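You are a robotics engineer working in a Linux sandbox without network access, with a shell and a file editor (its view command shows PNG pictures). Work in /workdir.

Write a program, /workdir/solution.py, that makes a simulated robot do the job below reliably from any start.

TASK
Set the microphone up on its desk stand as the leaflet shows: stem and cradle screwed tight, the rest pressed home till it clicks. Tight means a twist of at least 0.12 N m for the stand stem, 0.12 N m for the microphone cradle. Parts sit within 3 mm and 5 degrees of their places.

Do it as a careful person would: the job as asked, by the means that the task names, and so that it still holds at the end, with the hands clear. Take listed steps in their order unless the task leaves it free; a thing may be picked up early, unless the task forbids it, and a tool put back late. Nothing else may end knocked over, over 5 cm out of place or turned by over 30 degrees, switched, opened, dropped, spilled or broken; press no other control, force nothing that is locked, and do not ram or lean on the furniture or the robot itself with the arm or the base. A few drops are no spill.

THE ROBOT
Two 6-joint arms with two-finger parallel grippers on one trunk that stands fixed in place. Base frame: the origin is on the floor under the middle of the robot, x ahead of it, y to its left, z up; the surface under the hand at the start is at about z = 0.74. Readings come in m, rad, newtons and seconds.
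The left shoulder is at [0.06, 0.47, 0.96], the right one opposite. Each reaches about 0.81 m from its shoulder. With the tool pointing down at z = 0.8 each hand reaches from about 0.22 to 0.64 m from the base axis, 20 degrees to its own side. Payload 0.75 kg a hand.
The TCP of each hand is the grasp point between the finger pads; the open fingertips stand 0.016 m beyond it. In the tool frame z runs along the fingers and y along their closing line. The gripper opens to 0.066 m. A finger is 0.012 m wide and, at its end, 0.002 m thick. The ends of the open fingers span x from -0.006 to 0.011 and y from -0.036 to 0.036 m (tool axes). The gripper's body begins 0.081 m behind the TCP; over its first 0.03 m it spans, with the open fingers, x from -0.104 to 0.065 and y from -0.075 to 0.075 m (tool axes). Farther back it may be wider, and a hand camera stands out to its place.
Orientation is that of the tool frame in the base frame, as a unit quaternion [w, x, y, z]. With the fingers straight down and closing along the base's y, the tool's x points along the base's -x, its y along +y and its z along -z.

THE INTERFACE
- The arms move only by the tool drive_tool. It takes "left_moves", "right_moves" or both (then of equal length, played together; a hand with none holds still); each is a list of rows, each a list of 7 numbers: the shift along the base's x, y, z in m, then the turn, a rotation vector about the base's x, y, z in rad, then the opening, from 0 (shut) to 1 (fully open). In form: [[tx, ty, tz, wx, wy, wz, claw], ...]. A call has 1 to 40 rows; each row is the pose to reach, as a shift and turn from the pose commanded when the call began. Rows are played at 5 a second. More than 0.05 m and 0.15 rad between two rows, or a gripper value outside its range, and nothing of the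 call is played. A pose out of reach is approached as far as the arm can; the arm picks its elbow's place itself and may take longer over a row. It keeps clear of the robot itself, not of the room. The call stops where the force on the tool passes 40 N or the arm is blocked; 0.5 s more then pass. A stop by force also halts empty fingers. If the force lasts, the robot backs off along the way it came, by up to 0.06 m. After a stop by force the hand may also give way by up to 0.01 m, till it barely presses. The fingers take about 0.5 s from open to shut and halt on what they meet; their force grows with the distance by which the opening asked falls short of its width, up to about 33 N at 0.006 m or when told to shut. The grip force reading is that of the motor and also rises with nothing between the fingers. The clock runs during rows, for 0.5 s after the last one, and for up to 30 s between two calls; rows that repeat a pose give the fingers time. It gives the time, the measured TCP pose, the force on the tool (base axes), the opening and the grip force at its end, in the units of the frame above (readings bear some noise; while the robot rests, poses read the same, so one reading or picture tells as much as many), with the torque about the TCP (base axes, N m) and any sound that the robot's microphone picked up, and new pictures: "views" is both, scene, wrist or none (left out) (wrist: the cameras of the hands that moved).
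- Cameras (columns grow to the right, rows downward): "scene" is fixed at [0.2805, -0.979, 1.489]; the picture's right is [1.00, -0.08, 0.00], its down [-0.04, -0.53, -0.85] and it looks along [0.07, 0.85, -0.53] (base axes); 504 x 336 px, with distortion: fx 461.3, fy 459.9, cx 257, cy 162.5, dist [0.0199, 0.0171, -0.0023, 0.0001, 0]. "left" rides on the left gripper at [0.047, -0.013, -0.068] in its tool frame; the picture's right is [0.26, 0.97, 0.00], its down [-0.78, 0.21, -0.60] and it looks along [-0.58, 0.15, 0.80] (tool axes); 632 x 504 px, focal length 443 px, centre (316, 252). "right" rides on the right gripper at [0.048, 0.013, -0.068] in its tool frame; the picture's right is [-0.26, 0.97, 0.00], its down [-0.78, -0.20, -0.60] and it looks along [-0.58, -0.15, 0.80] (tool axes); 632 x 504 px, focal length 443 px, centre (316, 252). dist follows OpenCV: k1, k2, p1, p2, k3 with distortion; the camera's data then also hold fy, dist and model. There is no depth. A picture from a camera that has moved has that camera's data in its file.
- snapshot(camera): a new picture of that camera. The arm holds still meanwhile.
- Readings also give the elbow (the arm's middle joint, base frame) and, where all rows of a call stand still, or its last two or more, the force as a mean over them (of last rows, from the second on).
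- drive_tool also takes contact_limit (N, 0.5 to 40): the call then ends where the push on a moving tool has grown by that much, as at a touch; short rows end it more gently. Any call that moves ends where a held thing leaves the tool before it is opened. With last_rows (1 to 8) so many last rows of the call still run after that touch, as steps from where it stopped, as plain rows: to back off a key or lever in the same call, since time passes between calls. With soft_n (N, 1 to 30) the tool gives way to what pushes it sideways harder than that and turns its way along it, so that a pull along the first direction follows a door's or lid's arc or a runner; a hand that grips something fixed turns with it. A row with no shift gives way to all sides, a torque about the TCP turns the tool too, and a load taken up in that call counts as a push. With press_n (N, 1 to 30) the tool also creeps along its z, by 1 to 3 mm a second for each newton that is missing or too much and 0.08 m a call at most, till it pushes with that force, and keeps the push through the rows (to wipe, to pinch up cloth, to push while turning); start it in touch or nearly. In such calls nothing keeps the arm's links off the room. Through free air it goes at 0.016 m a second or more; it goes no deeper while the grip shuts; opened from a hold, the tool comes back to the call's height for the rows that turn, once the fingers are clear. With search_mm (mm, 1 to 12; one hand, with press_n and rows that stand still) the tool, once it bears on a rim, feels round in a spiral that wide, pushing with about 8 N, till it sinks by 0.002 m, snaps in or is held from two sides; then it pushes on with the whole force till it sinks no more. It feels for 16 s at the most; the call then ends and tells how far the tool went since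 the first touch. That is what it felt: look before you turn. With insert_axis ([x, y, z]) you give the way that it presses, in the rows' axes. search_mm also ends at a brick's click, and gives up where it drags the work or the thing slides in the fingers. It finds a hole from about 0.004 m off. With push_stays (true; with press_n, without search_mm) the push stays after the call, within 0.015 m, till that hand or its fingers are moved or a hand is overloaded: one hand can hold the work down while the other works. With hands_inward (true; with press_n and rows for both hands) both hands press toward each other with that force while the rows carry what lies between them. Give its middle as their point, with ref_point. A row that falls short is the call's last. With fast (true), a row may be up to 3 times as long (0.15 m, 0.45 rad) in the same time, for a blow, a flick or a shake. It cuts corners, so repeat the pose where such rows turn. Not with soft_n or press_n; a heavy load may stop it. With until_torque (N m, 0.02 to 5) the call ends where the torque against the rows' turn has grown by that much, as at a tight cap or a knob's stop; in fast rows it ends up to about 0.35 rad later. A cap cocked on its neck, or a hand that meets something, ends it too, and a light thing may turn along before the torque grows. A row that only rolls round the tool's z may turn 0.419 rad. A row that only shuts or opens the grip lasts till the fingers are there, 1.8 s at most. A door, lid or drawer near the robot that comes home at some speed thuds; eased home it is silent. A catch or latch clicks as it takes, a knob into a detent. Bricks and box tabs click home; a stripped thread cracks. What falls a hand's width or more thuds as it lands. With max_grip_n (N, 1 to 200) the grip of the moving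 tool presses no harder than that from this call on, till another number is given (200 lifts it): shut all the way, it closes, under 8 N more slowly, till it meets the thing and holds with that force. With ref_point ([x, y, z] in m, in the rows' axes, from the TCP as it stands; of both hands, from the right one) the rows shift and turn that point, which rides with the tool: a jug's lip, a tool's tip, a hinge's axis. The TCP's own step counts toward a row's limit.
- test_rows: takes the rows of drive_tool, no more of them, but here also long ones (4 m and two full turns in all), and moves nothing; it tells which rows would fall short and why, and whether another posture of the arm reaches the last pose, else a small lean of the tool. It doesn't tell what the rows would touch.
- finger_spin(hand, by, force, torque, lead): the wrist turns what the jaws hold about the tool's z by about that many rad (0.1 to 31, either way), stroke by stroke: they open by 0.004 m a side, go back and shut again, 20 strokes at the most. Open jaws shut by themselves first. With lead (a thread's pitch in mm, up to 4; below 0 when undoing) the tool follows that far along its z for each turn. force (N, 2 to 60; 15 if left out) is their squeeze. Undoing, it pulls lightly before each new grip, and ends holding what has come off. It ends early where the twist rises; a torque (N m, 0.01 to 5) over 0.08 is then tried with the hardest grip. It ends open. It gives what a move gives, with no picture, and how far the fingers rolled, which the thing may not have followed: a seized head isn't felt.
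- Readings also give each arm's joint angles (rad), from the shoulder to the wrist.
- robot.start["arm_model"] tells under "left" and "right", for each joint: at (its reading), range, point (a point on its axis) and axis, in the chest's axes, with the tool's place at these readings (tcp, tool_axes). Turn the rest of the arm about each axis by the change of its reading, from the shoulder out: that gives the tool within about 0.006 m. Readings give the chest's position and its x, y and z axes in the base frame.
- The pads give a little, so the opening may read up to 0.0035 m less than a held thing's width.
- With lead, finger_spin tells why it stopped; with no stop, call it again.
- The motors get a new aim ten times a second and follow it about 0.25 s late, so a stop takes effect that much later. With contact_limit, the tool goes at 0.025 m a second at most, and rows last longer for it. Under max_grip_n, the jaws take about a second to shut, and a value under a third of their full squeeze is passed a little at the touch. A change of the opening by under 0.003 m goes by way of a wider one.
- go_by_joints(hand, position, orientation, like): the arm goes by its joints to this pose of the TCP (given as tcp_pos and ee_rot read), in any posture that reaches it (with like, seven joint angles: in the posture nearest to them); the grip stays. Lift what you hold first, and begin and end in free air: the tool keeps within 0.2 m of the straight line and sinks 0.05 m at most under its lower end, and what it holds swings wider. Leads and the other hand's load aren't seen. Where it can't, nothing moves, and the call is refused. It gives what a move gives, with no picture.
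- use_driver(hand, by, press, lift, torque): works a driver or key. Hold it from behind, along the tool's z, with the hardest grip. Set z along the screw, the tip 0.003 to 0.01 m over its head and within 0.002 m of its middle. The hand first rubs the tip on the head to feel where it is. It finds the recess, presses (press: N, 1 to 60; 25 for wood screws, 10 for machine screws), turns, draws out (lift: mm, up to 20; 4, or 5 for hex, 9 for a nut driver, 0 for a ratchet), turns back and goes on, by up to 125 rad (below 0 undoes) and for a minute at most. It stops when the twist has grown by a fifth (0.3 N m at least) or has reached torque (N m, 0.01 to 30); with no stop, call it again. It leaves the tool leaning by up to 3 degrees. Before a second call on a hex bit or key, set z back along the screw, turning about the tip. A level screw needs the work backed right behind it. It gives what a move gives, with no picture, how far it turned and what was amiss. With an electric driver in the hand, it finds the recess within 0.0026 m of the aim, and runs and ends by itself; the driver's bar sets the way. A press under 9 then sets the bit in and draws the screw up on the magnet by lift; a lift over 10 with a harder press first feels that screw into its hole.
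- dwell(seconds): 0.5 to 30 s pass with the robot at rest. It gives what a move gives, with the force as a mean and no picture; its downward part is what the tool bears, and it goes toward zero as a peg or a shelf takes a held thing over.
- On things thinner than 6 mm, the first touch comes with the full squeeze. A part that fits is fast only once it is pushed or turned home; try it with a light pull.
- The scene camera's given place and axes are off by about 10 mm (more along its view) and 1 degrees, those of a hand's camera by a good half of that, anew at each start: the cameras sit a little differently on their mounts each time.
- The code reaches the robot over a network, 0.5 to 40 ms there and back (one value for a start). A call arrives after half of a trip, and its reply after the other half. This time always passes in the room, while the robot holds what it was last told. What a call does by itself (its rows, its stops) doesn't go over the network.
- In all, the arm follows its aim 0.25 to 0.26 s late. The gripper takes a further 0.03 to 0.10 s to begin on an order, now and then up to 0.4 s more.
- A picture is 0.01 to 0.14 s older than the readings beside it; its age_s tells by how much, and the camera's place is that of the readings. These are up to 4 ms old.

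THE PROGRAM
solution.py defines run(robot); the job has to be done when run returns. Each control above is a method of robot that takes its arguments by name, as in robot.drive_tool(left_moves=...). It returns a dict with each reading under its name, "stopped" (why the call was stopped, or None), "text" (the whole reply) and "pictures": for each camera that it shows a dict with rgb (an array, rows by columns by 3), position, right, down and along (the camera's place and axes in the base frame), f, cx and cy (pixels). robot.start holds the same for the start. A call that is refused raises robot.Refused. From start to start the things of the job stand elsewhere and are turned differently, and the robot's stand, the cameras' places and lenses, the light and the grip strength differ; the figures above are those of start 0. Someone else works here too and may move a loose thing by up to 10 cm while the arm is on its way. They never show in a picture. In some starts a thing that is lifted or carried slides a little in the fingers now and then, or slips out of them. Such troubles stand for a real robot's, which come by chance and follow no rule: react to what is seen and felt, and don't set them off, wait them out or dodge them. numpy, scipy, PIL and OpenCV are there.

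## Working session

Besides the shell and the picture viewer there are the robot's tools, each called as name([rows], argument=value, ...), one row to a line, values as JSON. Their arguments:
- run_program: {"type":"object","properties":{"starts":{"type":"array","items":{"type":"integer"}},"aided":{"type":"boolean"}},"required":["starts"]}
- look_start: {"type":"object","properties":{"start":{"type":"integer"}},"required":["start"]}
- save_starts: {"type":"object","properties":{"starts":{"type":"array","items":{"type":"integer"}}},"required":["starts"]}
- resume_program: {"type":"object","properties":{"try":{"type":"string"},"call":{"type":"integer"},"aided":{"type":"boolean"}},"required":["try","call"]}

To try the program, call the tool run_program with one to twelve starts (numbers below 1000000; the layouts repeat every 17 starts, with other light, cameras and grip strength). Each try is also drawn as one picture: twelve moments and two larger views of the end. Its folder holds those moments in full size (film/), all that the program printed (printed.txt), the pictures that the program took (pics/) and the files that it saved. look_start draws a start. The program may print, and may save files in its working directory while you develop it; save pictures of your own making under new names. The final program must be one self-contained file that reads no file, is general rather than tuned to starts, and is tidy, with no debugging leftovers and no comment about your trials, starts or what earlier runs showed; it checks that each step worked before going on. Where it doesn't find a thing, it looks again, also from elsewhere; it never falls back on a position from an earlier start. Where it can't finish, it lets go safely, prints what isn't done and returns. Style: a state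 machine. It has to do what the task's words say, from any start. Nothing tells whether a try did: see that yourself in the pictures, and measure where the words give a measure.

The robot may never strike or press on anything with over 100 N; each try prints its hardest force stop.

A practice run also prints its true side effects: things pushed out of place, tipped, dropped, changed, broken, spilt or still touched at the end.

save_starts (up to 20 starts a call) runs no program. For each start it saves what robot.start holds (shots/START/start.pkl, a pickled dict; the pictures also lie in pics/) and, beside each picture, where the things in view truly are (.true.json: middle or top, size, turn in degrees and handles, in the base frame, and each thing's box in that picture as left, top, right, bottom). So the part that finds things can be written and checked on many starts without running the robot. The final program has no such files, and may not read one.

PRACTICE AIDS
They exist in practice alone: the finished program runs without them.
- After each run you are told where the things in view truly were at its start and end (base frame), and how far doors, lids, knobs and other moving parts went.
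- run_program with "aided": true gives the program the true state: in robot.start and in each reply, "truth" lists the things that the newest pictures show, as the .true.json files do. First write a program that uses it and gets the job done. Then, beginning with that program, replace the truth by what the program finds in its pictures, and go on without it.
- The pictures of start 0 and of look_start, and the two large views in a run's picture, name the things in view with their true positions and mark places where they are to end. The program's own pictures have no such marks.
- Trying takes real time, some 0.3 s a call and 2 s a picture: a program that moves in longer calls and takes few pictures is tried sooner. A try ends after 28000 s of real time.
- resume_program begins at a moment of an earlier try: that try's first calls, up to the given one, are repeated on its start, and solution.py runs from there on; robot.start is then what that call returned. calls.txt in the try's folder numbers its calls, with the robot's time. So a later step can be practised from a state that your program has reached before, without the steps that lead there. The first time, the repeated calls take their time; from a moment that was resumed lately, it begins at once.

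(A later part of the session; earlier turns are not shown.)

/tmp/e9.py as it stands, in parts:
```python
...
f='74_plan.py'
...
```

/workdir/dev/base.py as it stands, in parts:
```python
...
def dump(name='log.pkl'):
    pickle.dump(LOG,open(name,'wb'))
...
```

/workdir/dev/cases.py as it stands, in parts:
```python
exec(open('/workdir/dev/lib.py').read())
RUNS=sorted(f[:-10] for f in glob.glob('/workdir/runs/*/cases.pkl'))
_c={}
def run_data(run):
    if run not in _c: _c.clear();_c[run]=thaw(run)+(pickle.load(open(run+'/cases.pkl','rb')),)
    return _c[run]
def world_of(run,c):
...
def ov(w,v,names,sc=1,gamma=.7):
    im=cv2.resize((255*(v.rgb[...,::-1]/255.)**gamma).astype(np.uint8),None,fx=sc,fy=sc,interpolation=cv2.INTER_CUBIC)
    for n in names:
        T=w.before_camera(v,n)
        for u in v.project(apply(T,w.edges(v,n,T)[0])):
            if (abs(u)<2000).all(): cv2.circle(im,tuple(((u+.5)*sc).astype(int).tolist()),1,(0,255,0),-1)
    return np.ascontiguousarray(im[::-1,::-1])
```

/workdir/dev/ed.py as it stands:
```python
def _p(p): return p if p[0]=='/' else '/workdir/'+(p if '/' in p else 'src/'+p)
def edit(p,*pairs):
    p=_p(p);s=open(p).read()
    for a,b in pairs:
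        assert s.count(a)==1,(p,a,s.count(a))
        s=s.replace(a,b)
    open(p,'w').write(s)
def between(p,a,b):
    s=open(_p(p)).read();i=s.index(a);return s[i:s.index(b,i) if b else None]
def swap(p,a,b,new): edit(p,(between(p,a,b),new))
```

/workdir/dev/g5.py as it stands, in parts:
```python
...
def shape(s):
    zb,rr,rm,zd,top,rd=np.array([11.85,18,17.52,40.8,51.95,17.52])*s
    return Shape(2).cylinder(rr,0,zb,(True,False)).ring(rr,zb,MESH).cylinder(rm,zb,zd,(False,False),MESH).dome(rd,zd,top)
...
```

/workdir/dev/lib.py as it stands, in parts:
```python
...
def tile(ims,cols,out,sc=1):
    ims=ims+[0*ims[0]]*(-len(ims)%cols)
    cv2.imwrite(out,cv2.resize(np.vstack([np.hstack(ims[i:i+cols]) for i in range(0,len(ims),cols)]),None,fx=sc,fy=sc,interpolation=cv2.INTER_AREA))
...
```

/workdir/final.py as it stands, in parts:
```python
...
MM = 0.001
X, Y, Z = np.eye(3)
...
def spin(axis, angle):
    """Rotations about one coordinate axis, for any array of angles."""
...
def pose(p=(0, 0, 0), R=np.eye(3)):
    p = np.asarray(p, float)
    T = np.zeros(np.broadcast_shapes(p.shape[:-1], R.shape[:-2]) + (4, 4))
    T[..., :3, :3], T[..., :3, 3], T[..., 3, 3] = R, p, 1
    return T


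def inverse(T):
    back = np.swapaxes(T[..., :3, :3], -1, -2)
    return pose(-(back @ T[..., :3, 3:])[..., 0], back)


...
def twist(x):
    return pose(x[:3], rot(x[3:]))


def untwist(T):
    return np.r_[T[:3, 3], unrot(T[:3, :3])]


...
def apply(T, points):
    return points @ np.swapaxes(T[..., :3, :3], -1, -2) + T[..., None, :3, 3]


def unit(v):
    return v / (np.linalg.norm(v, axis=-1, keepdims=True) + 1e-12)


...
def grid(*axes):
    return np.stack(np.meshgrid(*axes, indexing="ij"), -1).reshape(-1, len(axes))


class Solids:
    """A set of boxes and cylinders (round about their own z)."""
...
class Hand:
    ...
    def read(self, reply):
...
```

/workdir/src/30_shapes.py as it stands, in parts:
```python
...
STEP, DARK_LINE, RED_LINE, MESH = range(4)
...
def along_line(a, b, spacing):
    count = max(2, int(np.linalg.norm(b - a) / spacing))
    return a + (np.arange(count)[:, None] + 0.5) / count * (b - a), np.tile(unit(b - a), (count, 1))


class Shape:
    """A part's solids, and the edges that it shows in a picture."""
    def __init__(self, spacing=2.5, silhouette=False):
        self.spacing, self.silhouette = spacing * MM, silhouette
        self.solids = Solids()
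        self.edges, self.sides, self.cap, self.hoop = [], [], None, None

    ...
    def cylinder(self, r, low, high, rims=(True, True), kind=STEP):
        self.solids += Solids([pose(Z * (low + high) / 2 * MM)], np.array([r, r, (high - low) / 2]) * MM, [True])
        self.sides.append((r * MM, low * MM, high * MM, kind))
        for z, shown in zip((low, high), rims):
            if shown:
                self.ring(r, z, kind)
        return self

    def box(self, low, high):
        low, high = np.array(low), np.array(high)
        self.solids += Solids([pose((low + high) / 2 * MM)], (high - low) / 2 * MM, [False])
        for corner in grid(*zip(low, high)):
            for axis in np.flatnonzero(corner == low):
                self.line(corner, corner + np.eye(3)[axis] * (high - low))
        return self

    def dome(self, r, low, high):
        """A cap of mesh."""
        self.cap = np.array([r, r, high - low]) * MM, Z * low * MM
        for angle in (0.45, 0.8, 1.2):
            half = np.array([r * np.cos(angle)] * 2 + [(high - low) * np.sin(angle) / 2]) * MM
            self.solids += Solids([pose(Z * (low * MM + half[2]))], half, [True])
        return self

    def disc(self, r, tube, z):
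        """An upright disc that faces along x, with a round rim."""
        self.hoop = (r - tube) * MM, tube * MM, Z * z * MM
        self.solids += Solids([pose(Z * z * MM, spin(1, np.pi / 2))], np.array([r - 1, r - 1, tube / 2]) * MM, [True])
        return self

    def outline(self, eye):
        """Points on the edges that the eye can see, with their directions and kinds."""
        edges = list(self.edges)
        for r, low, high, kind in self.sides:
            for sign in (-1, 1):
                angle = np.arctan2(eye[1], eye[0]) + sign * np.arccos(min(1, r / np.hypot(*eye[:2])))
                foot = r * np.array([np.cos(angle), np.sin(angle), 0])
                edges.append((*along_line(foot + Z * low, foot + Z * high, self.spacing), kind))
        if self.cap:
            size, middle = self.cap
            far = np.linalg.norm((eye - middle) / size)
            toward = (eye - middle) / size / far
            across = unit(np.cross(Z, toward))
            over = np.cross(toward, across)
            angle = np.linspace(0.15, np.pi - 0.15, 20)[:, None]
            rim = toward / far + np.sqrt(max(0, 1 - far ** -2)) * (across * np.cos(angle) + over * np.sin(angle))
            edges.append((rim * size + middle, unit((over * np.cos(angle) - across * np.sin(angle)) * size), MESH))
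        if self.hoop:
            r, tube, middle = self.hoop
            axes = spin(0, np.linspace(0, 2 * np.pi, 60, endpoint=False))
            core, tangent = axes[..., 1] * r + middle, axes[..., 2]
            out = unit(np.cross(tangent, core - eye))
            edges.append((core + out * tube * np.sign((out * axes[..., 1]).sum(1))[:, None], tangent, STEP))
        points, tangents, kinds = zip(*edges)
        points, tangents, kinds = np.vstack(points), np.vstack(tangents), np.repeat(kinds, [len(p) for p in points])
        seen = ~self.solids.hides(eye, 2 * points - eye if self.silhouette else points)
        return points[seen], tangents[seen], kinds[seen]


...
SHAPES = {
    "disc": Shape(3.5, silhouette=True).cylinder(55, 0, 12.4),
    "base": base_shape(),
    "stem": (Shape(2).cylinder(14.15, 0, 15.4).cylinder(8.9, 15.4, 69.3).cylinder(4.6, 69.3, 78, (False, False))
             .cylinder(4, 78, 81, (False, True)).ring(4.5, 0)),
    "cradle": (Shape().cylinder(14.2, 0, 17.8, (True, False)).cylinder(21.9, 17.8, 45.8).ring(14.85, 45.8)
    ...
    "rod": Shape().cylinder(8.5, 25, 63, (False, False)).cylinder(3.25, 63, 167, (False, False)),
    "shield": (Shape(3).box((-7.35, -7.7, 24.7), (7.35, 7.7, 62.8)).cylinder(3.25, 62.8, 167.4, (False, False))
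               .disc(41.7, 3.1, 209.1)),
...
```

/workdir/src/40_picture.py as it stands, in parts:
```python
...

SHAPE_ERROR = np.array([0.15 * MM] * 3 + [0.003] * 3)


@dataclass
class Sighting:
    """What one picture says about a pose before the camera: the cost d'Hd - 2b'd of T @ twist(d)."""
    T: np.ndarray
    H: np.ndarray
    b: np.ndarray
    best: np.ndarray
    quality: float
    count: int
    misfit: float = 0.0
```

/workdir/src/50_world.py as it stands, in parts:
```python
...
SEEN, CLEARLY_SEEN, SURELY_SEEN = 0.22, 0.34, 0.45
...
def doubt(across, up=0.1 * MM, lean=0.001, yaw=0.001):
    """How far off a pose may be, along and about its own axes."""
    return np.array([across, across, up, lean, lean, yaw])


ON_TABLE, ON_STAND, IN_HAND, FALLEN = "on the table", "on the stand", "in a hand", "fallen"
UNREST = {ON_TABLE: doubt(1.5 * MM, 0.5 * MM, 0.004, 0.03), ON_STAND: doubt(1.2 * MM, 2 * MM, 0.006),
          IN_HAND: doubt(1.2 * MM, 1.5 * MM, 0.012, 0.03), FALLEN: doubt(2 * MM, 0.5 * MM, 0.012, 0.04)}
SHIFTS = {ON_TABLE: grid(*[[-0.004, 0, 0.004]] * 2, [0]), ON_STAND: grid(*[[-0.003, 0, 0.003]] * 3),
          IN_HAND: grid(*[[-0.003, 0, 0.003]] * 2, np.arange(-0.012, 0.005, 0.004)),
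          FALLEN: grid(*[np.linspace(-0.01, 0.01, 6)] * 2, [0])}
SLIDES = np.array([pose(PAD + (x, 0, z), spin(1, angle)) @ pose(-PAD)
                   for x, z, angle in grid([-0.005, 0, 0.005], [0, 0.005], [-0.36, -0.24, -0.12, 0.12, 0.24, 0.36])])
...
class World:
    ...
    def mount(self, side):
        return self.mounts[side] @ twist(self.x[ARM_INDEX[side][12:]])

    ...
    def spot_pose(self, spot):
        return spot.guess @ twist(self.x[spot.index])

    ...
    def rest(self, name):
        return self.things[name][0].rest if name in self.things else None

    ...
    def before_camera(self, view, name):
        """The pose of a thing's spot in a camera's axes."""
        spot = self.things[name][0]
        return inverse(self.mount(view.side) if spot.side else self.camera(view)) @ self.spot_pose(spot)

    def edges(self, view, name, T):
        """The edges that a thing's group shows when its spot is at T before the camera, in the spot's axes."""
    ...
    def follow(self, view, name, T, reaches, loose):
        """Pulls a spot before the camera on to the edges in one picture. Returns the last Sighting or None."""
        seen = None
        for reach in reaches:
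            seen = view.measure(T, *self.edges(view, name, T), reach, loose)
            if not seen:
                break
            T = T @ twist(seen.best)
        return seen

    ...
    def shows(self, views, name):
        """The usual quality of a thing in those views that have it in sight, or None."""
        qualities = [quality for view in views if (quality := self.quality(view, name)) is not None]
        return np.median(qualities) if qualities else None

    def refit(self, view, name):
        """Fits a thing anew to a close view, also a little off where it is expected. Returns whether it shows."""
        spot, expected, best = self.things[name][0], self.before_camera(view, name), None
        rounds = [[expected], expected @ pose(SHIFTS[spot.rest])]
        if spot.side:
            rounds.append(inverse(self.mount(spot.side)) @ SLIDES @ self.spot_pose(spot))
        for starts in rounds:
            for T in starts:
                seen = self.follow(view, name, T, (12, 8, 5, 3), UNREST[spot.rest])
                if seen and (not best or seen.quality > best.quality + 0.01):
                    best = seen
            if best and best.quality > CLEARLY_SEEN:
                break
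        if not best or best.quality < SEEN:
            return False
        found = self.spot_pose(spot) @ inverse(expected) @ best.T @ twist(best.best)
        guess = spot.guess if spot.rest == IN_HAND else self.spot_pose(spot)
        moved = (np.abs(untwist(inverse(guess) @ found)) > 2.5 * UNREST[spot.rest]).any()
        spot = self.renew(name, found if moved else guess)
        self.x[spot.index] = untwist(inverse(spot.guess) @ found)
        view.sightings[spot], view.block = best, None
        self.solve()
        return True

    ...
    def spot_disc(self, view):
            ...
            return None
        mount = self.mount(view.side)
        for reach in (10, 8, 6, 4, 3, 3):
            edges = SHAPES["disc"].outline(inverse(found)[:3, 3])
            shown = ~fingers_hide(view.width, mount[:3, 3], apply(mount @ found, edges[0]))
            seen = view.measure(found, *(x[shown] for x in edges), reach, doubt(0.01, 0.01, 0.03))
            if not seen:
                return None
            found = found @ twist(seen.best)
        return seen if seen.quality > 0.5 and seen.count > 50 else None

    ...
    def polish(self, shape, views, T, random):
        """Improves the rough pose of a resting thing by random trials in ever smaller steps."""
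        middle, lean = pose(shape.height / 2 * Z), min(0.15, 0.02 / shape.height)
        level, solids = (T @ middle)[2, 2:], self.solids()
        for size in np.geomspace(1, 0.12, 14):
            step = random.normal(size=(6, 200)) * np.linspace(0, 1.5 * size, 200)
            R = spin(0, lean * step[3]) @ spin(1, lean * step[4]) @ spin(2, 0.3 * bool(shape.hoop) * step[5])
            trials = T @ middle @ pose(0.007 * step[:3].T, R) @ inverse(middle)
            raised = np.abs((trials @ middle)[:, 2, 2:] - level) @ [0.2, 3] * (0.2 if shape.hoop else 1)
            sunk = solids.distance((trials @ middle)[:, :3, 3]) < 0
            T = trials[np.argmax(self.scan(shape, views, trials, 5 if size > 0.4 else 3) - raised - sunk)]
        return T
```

View /tmp/a.jpg

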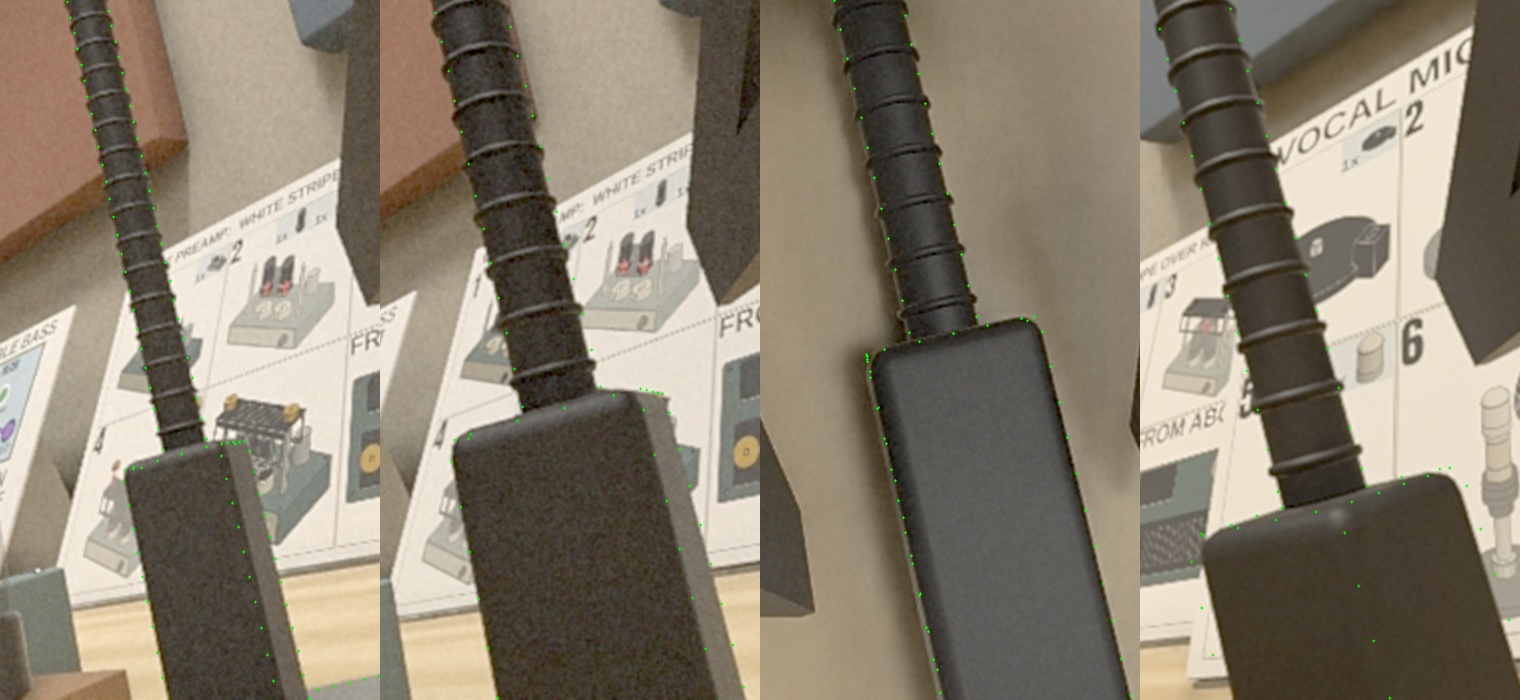

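```bash
cd /workdir; python - <<'E'
exec(open('/workdir/dev/ed.py').read())
edit('30_shapes.py',
("self.edges, self.sides, self.cap, self.hoop = [], [], None, None","self.edges, self.sides, self.tubes, self.cap = [], [], [], None"),
("""    def dome(self""","""    def block(self, half, low, high, r):
        \"\"\"A square upright block whose edges are rounded.\"\"\"
        middle, halves = Z * (low + high) / 2 * MM, np.array([half, half, (high - low) / 2]) * MM
        self.solids += Solids([pose(middle)], halves - 0.3 * r * MM, [False])
        for signs in grid(*[[-1, 1]] * 3):
            for axis in np.eye(3)[signs < 0]:
                ends = middle + np.array([signs, signs + 2 * axis]) * (halves - r * MM)
                self.tubes.append((*along_line(*ends, self.spacing), r * MM, np.diag(signs * (1 - axis))))
        return self

    def dome(self"""),
("""        self.hoop = (r - tube) * MM, tube * MM, Z * z * MM
""","""        axes = spin(0, np.linspace(0, 2 * np.pi, 60, endpoint=False))
        self.tubes.append(((axes[..., 1] * (r - tube) + Z * z) * MM, axes[..., 2], tube * MM, axes[:, None, :, 1]))
"""),
("""        if self.hoop:
            r, tube, middle = self.hoop
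            axes = spin(0, np.linspace(0, 2 * np.pi, 60, endpoint=False))
            core, tangent = axes[..., 1] * r + middle, axes[..., 2]
            out = unit(np.cross(tangent, core - eye))
            edges.append((core + out * tube * np.sign((out * axes[..., 1]).sum(1))[:, None], tangent, STEP))
""","""        for core, tangents, r, outward in self.tubes:
            across = unit(np.cross(tangents, core - eye))
            for side in (across, -across):
                outer = ((outward * side[:, None]).sum(2) >= 0).all(1)
                edges.append(((core + r * side)[outer], tangents[outer], STEP))
"""),
("Shape(3).box((-7.35, -7.7, 24.7), (7.35, 7.7, 62.8)).cylinder(3.25, 62.8, 167.4, (False, False))","Shape(2.5).block(7.9, 24.5, 63, 1.6).cylinder(3.2, 63, 167.4, (False, False))"))
edit('50_world.py',("0.3 * bool(shape.hoop) * step[5]","0.3 * bool(shape.tubes) * step[5]"),("(0.2 if shape.hoop else 1)","(0.2 if shape.tubes else 1)"))
E
cat > dev/b3.py <<'E'
exec(open('/workdir/dev/cases.py').read())
S=[]
for run in RUNS:
    V,d,C=run_data(run)
    for c in C:
        if c['ok'] and c['name']=='shield' and c['state'] in('pick','check','hand_over') and not(run.endswith('23') and c['k'] in(110,113)) and c['k']<120:
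            w,v=world_of(run,c);S.append((w,v,c,w.before_camera(v,'shield')))
print(len(S))
def make(p): SHAPES['shield']=Shape(2.5).block(p[0],p[1],p[2],p[3]).cylinder(p[4],p[2],p[7]-p[5],(False,False)).disc(p[5],p[6],p[7])
def cost(p,show=False):
    make(p);q=[];D={}
    for w,v,c,A in S:
        seen=w.follow(v,'shield',c['seen'],(6,4,3,3),doubt(1.5*MM,1.5*MM,.012,.03));q.append(seen.quality)
        a,b=apply(A,.07*Z[None])[0],apply(seen.T@twist(seen.best),.07*Z[None])[0]
        D.setdefault((c['state'],w.rest('shield'),int(np.linalg.norm(a)>.11)),[]).append((b-a)@unit(a)*1e3)
    if show: print({k:round(np.median(x),2) for k,x in D.items()})
    return np.mean(q)
p=np.array([7.9,24.5,63,1.6,3.2,41.7,3.1,209.1]);best=cost(p,True);print(best)
for step in (.3,.15,.08):
    for rep in range(2):
        for i in range(len(p)):
            for s in(1,-1):
                t=p.copy();t[i]+=s*step*[1,2,1,1.5,.5,1,2,1][i];c=cost(t)
                if c>best: p,best=t,c;break
    print(p,cost(p,True),flush=True)
E
export OMP_NUM_THREADS=1 OPENBLAS_NUM_THREADS=1; time python dev/b3.py
```

```text
81
{('pick', 'on the table', 1): np.float64(-1.55), ('pick', 'on the table', 0): np.float64(-2.59), ('pick', 'in a hand', 0): np.float64(-1.42), ('check', 'on the stand', 1): np.float64(-0.81), ('hand_over', 'in a hand', 0): np.float64(-1.55), ('hand_over', 'in a hand', 1): np.float64(-1.73), ('pick', 'on the stand', 1): np.float64(5.95), ('pick', 'on the stand', 0): np.float64(-5.38)}
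0.5435359453957344
{('pick', 'on the table', 1): np.float64(-1.42), ('pick', 'on the table', 0): np.float64(-1.42), ('pick', 'in a hand', 0): np.float64(-0.77), ('check', 'on the stand', 1): np.float64(-0.77), ('hand_over', 'in a hand', 0): np.float64(-1.96), ('hand_over', 'in a hand', 1): np.float64(-3.79), ('pick', 'on the stand', 1): np.float64(4.31), ('pick', 'on the stand', 0): np.float64(-2.27)}
[  7.6   24.5   63.6    1.15   3.35  41.7    3.7  209.1 ] 0.6259015929120223
{('pick', 'on the table', 1): np.float64(-1.59), ('pick', 'on the table', 0): np.float64(-1.36), ('pick', 'in a hand', 0): np.float64(-0.68), ('check', 'on the stand', 1): np.float64(-0.89), ('hand_over', 'in a hand', 0): np.float64(-2.01), ('hand_over', 'in a hand', 1): np.float64(-3.98), ('pick', 'on the stand', 1): np.float64(4.14), ('pick', 'on the stand', 0): np.float64(-2.25)}
[  7.6   24.5   63.6    1.15   3.35  41.7    4.3  209.4 ] 0.6276716068631916
{('pick', 'on the table', 1): np.float64(-1.56), ('pick', 'on the table', 0): np.float64(-1.34), ('pick', 'in a hand', 0): np.float64(-0.48), ('check', 'on the stand', 1): np.float64(-0.59), ('hand_over', 'in a hand', 0): np.float64(-1.68), ('hand_over', 'in a hand', 1): np.float64(-3.6), ('pick', 'on the stand', 1): np.float64(4.59), ('pick', 'on the stand', 0): np.float64(-1.97)}
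[  7.68  24.5   63.6    1.27   3.35  41.7    4.3  209.48] 0.6303306749025488
real	1m20.285s
user	1m19.645s
sys	0m0.568s
```

```bash
cd /workdir; python - <<'E'
exec(open('/workdir/dev/ed.py').read())
edit('30_shapes.py',("""Shape(2.5).block(7.9, 24.5, 63, 1.6).cylinder(3.2, 63, 167.4, (False, False))
               .disc(41.7, 3.1, 209.1)),""","""Shape().block(7.75, 24.5, 63.6, 1.3).cylinder(3.35, 63.6, 167.6, (False, False))
               .disc(41.7, 3.5, 209.3)),"""))
edit('40_picture.py',("""    misfit: float = 0.0
""","""    misfit: float = 0.0

    @property
    def pose(self):
        return self.T @ twist(self.best)

    @property
    def support(self):
        \"\"\"How many more of the edge points were found than by chance.\"\"\"
        return self.count * (self.quality - BY_CHANCE)
"""),("SHAPE_ERROR = np.array([0.15 * MM] * 3 + [0.003] * 3)\n","SHAPE_ERROR = np.array([0.15 * MM] * 3 + [0.003] * 3)\nBY_CHANCE = 0.1\n"))
swap('50_world.py',"SHIFTS = {","SLIDES =","""SHIFTS = {ON_TABLE: grid(*[[-0.004, 0, 0.004]] * 2, [0]), ON_STAND: grid(*[[-0.003, 0, 0.003]] * 2, [-0.006, 0, 0.006]),
          IN_HAND: np.vstack([grid(*[[-0.003, 0, 0.003]] * 2, [-0.004, 0]), grid([0], [0], np.arange(-0.05, 0.01, 0.004))]),
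          FALLEN: grid(*[np.linspace(-0.01, 0.01, 6)] * 2, [0])}
SWIVELS = pose(R=spin(2, np.linspace(-0.3, 0.3, 8)))
""")
swap('50_world.py',"    def refit(","        guess = spot.guess if","""    def likely_poses(self, view, name):
        \"\"\"Poses before the camera to which a thing's spot may have been shifted, turned or have slid in the fingers.\"\"\"
        spot, expected = self.things[name][0], self.before_camera(view, name)
        poses = [expected @ pose(SHIFTS[spot.rest])]
        if name in ("base", "shield"):
            poses.append(expected @ SWIVELS)
        if spot.side:
            poses.append(inverse(self.mount(spot.side)) @ SLIDES @ self.spot_pose(spot))
        return np.vstack(poses)

    def refit(self, view, name):
        \"\"\"Fits a thing anew to a close view, also some way off where it is expected. Returns whether it shows.\"\"\"
        spot, expected = self.things[name][0], self.before_camera(view, name)
        loose = UNREST[spot.rest]

        def merit(seen):
            off = np.abs(untwist(inverse(expected) @ seen.pose) / loose).max()
            return seen.support * np.interp(off, (1.5, 3.5), (1, 0.8))

        def ranked(starts, reaches):
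            fits = (self.follow(view, name, T, reaches, loose) for T in starts)
            return sorted(filter(None, fits), key=merit, reverse=True)

        rough = ranked(self.likely_poses(view, name), (12, 7))[:4]
        fits = ranked([expected] + [seen.pose for seen in rough], (7, 5, 3))
        if not fits or fits[0].quality < SEEN:
            return False
        best = fits[0]
        found = self.spot_pose(spot) @ inverse(expected) @ best.pose
""")
edit('50_world.py',("> 2.5 * UNREST[spot.rest]).any()","> 2.5 * loose).any()"),("            T = T @ twist(seen.best)\n","            T = seen.pose\n"),("found = found @ twist(seen.best)","found = seen.pose"))
E
cat > dev/b4.py <<'E'
exec(open('/workdir/dev/cases.py').read())
from collections import defaultdict
part=int(sys.argv[1]);TT=defaultdict(list);R={}
for run in RUNS[part::2]:
    V,d,C=run_data(run)
    for i,c in enumerate(C):
        w,v=world_of(run,c);n=c['name'];A=w.before_camera(v,n);t=time.time();ok=w.refit(v,n);TT[n].append(time.time()-t);B=w.before_camera(v,n)
        s=v.sightings.get(w.things[n][0]);R[run,i]=(ok,B,s and s.quality)
        e=untwist(inverse(c['seen'])@B);f=untwist(inverse(A)@B)
        if n not in('base','shield'): e[5]=0
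        if ok!=c['ok'] or abs(e[:3]).max()>.003 or abs(e[3:]).max()>.05:
            print(run[-11:],'v%d'%c['k'],n,c['state'],c['ok'],ok,s and 'q%.2f/%d'%(s.quality,s.count),'new',(f[:3]*1e3).round(0),np.degrees(f[3:]).round(0),'old',(untwist(inverse(A)@c['seen'])[:3]*1e3).round(0))
print({n:round(np.mean(x),2) for n,x in TT.items()});pickle.dump(R,open('/tmp/ref%d.pkl'%part,'wb'))
E
export OMP_NUM_THREADS=1 OPENBLAS_NUM_THREADS=1; time (python dev/b4.py 0 > /tmp/o0 & python dev/b4.py 1 > /tmp/o1; wait); cat /tmp/o0 /tmp/o1 | sed 's/  */ /g' | cut -c1-130
```

```text
036_start11 v74 grille pick True True q0.40/116 new [-1. 0. 1.] [0. 0. 0.] old [ 5. -5. -1.]
036_start11 v75 grille pick True True q0.44/111 new [-4. 7. 2.] [-0. 1. 0.] old [-1. -3. -0.]
036_start11 v77 grille enter True True q0.26/110 new [-3. 9. 1.] [ 1. 2. -0.] old [-0. -0. -0.]
036_start11 v78 grille enter True True q0.25/110 new [-3. 9. 1.] [ 1. 1. -0.] old [3. 5. 0.]
036_start11 v79 grille enter True True q0.37/111 new [-7. 5. 2.] [-1. 2. 0.] old [-4. 0. 4.]
036_start11 v80 grille enter True True q0.37/111 new [-2. 5. -2.] [-0. 0. 0.] old [-1. 0. -0.]
036_start11 v81 grille enter True True q0.35/111 new [-1. 5. -2.] [-0. -1. -0.] old [-0. 1. 0.]
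036_start11 v90 grille check True True q0.59/124 new [-2. -1. -2.] [-0. 0. -0.] old [-5. 1. 1.]
036_start11 v91 grille check True True q0.49/122 new [ 2. -2. -2.] [ 0. -0. 0.] old [ 1. -3. 1.]
036_start11 v98 grille check True True q0.57/124 new [-1. 1. -2.] [-0. -0. 0.] old [-4. 2. 2.]
036_start11 v117 base enter True True q0.39/68 new [-4. -1. 0.] [-0. -0. -2.] old [-0. 0. 0.]
037_start18 v76 shield pick True True q0.67/43 new [ 0. -0. -2.] [0. 0. 0.] old [ 2. 1. -5.]
037_start18 v78 shield hand_over True True q0.40/157 new [-3. -3. 3.] [ 0. -1. 4.] old [-6. -1. 6.]
037_start18 v84 shield enter True True q0.60/30 new [-1. 0. -1.] [-0. -0. 1.] old [-3. 2. -1.]
042_start22 v78 shield pick True True q0.67/56 new [-1. -0. -1.] [ 0. -0. -1.] old [-1. 0. -0.]
042_start22 v80 shield enter True True q0.57/57 new [-0. -0. -1.] [-1. 0. -3.] old [-2. 2. -1.]
042_start22 v82 shield enter True True q0.59/56 new [ 0. -0. -0.] [ 1. 0. -1.] old [-1. 1. 0.]
042_start24 v87 shield hand_over True True q0.61/67 new [-2. 0. -1.] [ 0. -0. 2.] old [-3. 2. -1.]
042_start26 v86 shield hand_over True True q0.57/42 new [ 1. -0. -4.] [0. 0. 2.] old [-0. 0. 2.]
042_start26 v88 shield hand_over True True q0.49/84 new [ 1. -1. -1.] [1. 0. 0.] old [ 1. -1. -0.]
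042_start28 v58 body pick True True q0.49/142 new [ -3. -1. -31.] [0. 2. 0.] old [-2. -2. 4.]
042_start28 v60 body enter False True q0.34/139 new [ -4. 0. -35.] [1. 4. 0.] old [-0. -0. 0.]
042_start28 v68 body enter False True q0.24/128 new [ 3. -1. -2.] [ 1. -2. 0.] old [-0. -0. -0.]
042_start28 v72 body enter False True q0.22/137 new [ 4. 2. -2.] [ 1. -2. 0.] old [-0. 0. 0.]
{'stem': np.float64(0.22), 'base': np.float64(0.2), 'cradle': np.float64(0.21), 'body': np.float64(0.3), 'grille': np.float64(0.25
037_start17 v53 base screw True True q0.62/143 new [-1. -1. -0.] [-0. 0. 2.] old [-1. -1. -0.]
037_start17 v78 shield hand_over True True q0.76/43 new [0. 0. 1.] [-0. 0. 0.] old [-1. -1. -3.]
037_start17 v79 shield hand_over True True q0.42/156 new [ 6. -0. -5.] [-0. 0. 4.] old [4. 2. 4.]
042_start21 v80 shield hand_over True True q0.44/124 new [ 0. 0. -0.] [ 0. -0. -2.] old [-1. 2. 0.]
042_start21 v81 shield hand_over True True q0.67/78 new [ 0. -0. -1.] [ 0. -0. -4.] old [-0. 1. -1.]
042_start21 v83 shield enter True True q0.70/77 new [ 1. -1. -0.] [-0. -0. -4.] old [-0. -0. -0.]
042_start21 v84 shield enter True True q0.69/77 new [ 1. -1. -0.] [ 0. -0. -4.] old [-0. 0. 0.]
042_start21 v85 shield enter True True q0.67/79 new [-1. 2. -0.] [ 3. 1. -4.] old [-1. 0. -0.]
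042_start23 v22 stem enter True True q0.51/116 new [ -1. 1. -26.] [2. 2. 0.] old [ -1. 1. -17.]
042_start23 v62 base check True True q0.62/190 new [ 5. -6. -0.] [-1. -0. 1.] old [ 5. -6. -0.]
042_start23 v81 base check True True q0.49/334 new [ 1. -1. -0.] [ -0. 0. -14.] old [ 2. -1. -0.]
042_start23 v110 shield hand_over True True q0.49/108 new [-4. 2. -1.] [0. 1. 1.] old [ -4. 3. -10.]
042_start23 v113 shield hand_over True True q0.49/110 new [-2. 1. 0.] [ 0. 0. -0.] old [ -4. 3. -10.]
042_start23 v118 base enter True True q0.36/172 new [ 1. -1. 1.] [ -0. 0. -16.] old [ 1. -1. 0.]
042_start23 v119 shield enter True True q0.46/89 new [-4. 1. -1.] [ 0. 3. -3.] old [ -3. 0. -13.]
042_start23 v135 shield pick True True q0.70/66 new [-0. 1. -0.] [ 0. -0. 1.] old [0. 0. 1.]
042_start25 v81 shield hand_over True True q0.64/29 new [ 0. 0. -0.] [ 0. -0. 0.] old [ 1. -0. -0.]
042_start25 v83 shield enter True True q0.54/30 new [-0. 1. -0.] [ 0. -0. 4.] old [1. 0. 0.]
042_start25 v85 base enter True True q0.34/64 new [-0. -1. 0.] [ 0. 0. -0.] old [ 7. -1. -1.]
042_start27 v26 stem enter True True q0.36/119 new [1. 0. 2.] [-0. -1. 0.] old [ 0. 2. -8.]
042_start27 v27 stem screw True True q0.24/182 new [-5. 5. 4.] [-0. -0. -0.] old [-5. 5. -3.]
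042_start27 v28 stem screw True True q0.23/126 new [-0. -1. 7.] [0. 0. 0.] old [-0. -0. 3.]
042_start27 v29 stem screw True True q0.30/182 new [ 1. -0. 3.] [-0. -0. 0.] old [ 1. 1. -2.]
042_start27 v30 stem screw True True q0.23/126 new [0. 0. 6.] [-0. -0. -0.] old [ 0. 1. -0.]
042_start27 v36 stem screw True True q0.41/181 new [-5. -2. 9.] [ 0. -0. -0.] old [-4. -3. 2.]
042_start27 v96 shield enter True True q0.53/71 new [ 5. -14. 3.] [-7. -3. 2.] old [1. 2. 0.]
042_start27 v100 shield enter True True q0.53/68 new [1. 0. 1.] [ 1. -0. 21.] old [-2. -8. 2.]
042_start27 v101 shield enter True True q0.41/67 new [ 2. 4. -1.] [-2. 0. 3.] old [-1. 0. -0.]
042_start27 v102 shield enter True True q0.43/66 new [2. 3. 0.] [-2. 0. 2.] old [0. 0. 0.]
042_start27 v104 shield enter True True q0.45/66 new [ 3. 1. -0.] [-3. -1. 0.] old [-2. -0. 0.]
042_start27 v106 shield enter True True q0.31/57 new [-0. -0. -1.] [-0. -0. 0.] old [-0. 4. -4.]
042_start27 v107 shield enter True True q0.33/68 new [-2. 15. 2.] [14. 1. 2.] old [-0. -2. -8.]
042_start27 v108 shield enter True True q0.36/74 new [-1. 17. -4.] [14. 0. 5.] old [ 0. 3. -3.]
042_start27 v109 shield enter True True q0.46/51 new [ 1. -1. -27.] [ 0. -0. 2.] old [-0. -3. -8.]
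{'stem': np.float64(0.21), 'base': np.float64(0.2), 'cradle': np.float64(0.22), 'body': np.float64(0.28), 'grille': np.float64(0.2
real	2m44.453s
user	4m54.097s
sys	0m1.323s
```

```bash
cd /workdir; cat > dev/b5.py <<'E'
exec(open('/workdir/dev/cases.py').read())
ims=[]
for a in sys.argv[3:]:
    run,k,*n=a.split(':');run='/workdir/runs/'+run;V,d,C=run_data(run);c=[c for c in C if c['k']==int(k) and (not n or c['name']==n[0])][0]
    w,v=world_of(run,c);w.refit(v,c['name']);im=ov(w,v,[c['name']]);cv2.putText(im,a,(5,20),0,.7,(0,255,0),2);ims.append(im)
tile(ims,int(sys.argv[1]),'/tmp/a.jpg',float(sys.argv[2]))
E
export OMP_NUM_THREADS=1 OPENBLAS_NUM_THREADS=1; python dev/b5.py 3 .72 036_start11:74 036_start11:75 036_start11:77 037_start17:79 037_start18:78 042_start27:27
```

```text
(no output)
```

View /tmp/a.jpg

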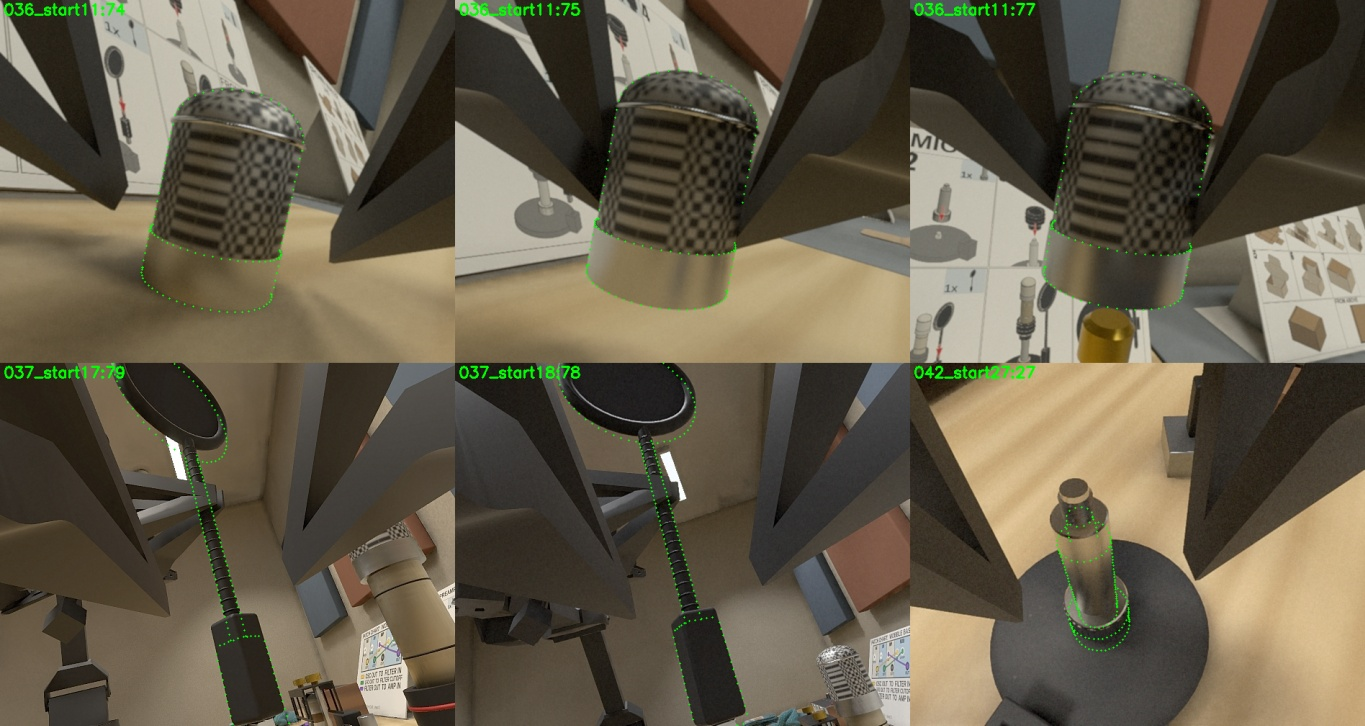

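```bash
cd /workdir; grep -n "roll 0.05\|torque grew\|^==" runs/042_start23/log.txt | cut -c1-70 | sed -n '1,75p' | awk '{$1="";print}' | sed 's/roll 0.05 q6//; s/stopped in row//' | tr '\n' ';' | cut -c1-2500; echo; for s in 21 22 24 25 26 27 28; do echo $s; grep "roll 0.05\|torque grew\|== .* check \(stem\|cradle\)" runs/042_start$s/log.txt | awk '/roll/{printf "%s/%s ",$6,$8} /grew/{printf "| "} /check/{print ""}' | sed 's/0\././g'; done
```

```text
 0 t0 survey None None; 30 t61 pick stem None; 40 t91 enter stem left; 50 t109 recover stem left; 54 t115 enter stem left; 56 t118 recover stem left; 61 t125 find stem left; 108 t246 pick stem left; 117 t260 enter stem right; 130 t276 start_thread stem right; 134 t281 screw stem right;  -1.46 tw -0.009 Fz 1.5; ! 215  25 (right hand): the torque grew by the amou;  0.93 tw 0.165 Fz 5.2;  0.99 tw 0.184 Fz 6.4;  1.03 tw 0.220 Fz 5.9;  1.08 tw 0.219 Fz 2.5;  1.14 tw 0.225 Fz 5.1;  1.18 tw 0.278 Fz 3.7;  1.22 tw 0.393 Fz 7.3; 227 t454 check stem right; 232 t463 pick cradle right; 243 t476 enter cradle right; 256 t492 start_thread cradle right; 260 t498 screw cradle right;  -1.45 tw 0.013 Fz 1.2; ! 347  14 (right hand): the torque grew by the amo;  -0.14 tw 0.187 Fz 9.3;  -0.09 tw 0.175 Fz 9.7;  -0.04 tw 0.209 Fz 4.4;  0.03 tw 0.072 Fz 7.7;  0.06 tw 0.220 Fz 7.1;  0.10 tw 0.286 Fz 7.2;  0.12 tw 0.536 Fz 7.7; 359 t681 check cradle right; 364 t689 pick body right; 373 t700 enter body right; 386 t717 press body right; 397 t730 check body right; 402 t737 pick grille right; 405 t742 recover grille right; 409 t748 find grille right; 416 t761 pick grille right; 426 t780 enter grille right; 441 t799 press grille right; 451 t811 check grille right; 455 t818 pick shield right; 467 t837 enter shield left; 467 t837 hand_over shield left; 479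 t860 recover shield left; 483 t865 enter shield left; 483 t865 hand_over shield left; 494 t876 recover shield left; 498 t882 enter shield left; 498 t882 hand_over shield left; 512 t903 enter shield right; 527 t931 press shield right; 544 t952 check shield right; 549 t963 recover shield right; 553 t969 find shield right; 572 t1003 pick shield right; 583 t1022 enter shield right; 600 t1046 press shield right; 609 t1057 check shield right; 615 t1068 finish None right;

21
| .197/5.9 .157/5.9 .106/6.4 .059/6.3 .027/6.0 .097/7.7 | .200/7.1 .234/7.5 .255/7.2 .264/6.8 .320/6.8 .414/9.8 
.006/3.4 | .155/7.9 .221/6.0 .259/7.9 .421/6.5 
22
| .122/4.9 .181/5.0 .192/4.9 .183/3.3 .222/5.2 .213/2.7 .253/4.3 .273/4.4 .254/4.1 .335/5.8 .340/4.9 
| .207/4.1 .213/6.5 .283/8.4 .251/6.4 .212/3.7 .487/5.0 
24
-.023/-4.0 | .198/6.3 .185/7.4 .256/4.4 .197/6.1 .269/5.8 .295/4.7 .336/5.1 .283/6.8 .327/5.1 
| .197/11.7 .225/9.4 .225/7.4 .237/9.0 .273/7.2 .428/6.3 
25
| -.014/3.7 .070/7.4 .086/4.7 .154/5.6 .211/4.6 .150/7.8 .201/6.9 .223/6.7 .243/7.9 .181/7.2 .111/7.9 .060/5.9 .111/7.2 .023/4.1 | .030/5.9 .029/6.5 .110/6.6 .210/5.9 .251/4.8 .240/5.4 .260/4.9 .221/3.4 .253/7.5 .189/3.8 .212/6.8 .203/7.2 
-.001/.6 | .166/3.7 .188/4.2 .247/4.1 .267/3.6 .247/5.2 .247/4.6 .555/3.0 
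26
| .186/7.6 .191/6.1 .209/4.0 .321/6.0 .245/7.0 .296/7.5 .271/4.8 .139/4.6 .136/6.1 .171/6.2 .029/1.3 .095/3.2 .088/4.7 .247/3.3 .374/5.5 
| .142/6.6 .207/4.8 .236/4.9 .243/4.9 .243/4.4 .574/12.3 
27
| .065/8.0 .177/9.6 .040/3.5 .038/7.8 .120/3.4 .051/4.9 | .157/8.2 .166/8.1 .151/4.1 .219/3.8 .138/3.5 .179/4.3 .219/4.5 .119/5.4 .199/4.5 .148/3.7 .188/4.6 .088/4.1 .188/4.8 .190/5.3 .178/4.9 .138/4.8 .188/3.6 .167/3.4 .118/3.2 .027/3.6 .134/7.5 .162/7.6 .163/7.2 .121/8.4 .106/6.4 .144/7.5 .103/7.4 .142/8.0 .113/7.6 .138/7.6 .118/6.3 .097/6.4 .027/9.6 .153/9.8 .192/9.5 .192/9.7 .174/9.9 .168/9.5 .186/9.2 .179/9.0 .222/8.0 .227/9.0 
.063/14.8 .064/15.0 .113/15.5 .074/15.4 .020/15.2 .083/13.2 | .129/8.0 .199/7.6 .159/8.5 .219/9.2 .200/8.0 .241/8.0 .310/7.3 .300/7.5 .339/6.2 .228/4.5 
.069/1.8 | .134/9.8 .171/3.3 .153/4.2 .140/7.7 .202/7.7 .272/8.3 .209/1.9 .425/9.0 .625/8.0 
28
| .186/4.4 .207/5.5 .186/3.6 .258/6.7 .231/6.2 .270/5.1 .220/5.3 .172/5.9 .122/5.8 .069/5.6 .129/6.1 .201/6.4 .401/5.6 .390/5.3 
| .179/3.3 .221/4.2 .236/3.6 .227/4.3 .256/5.1 .236/4.8 .530/9.8 
```

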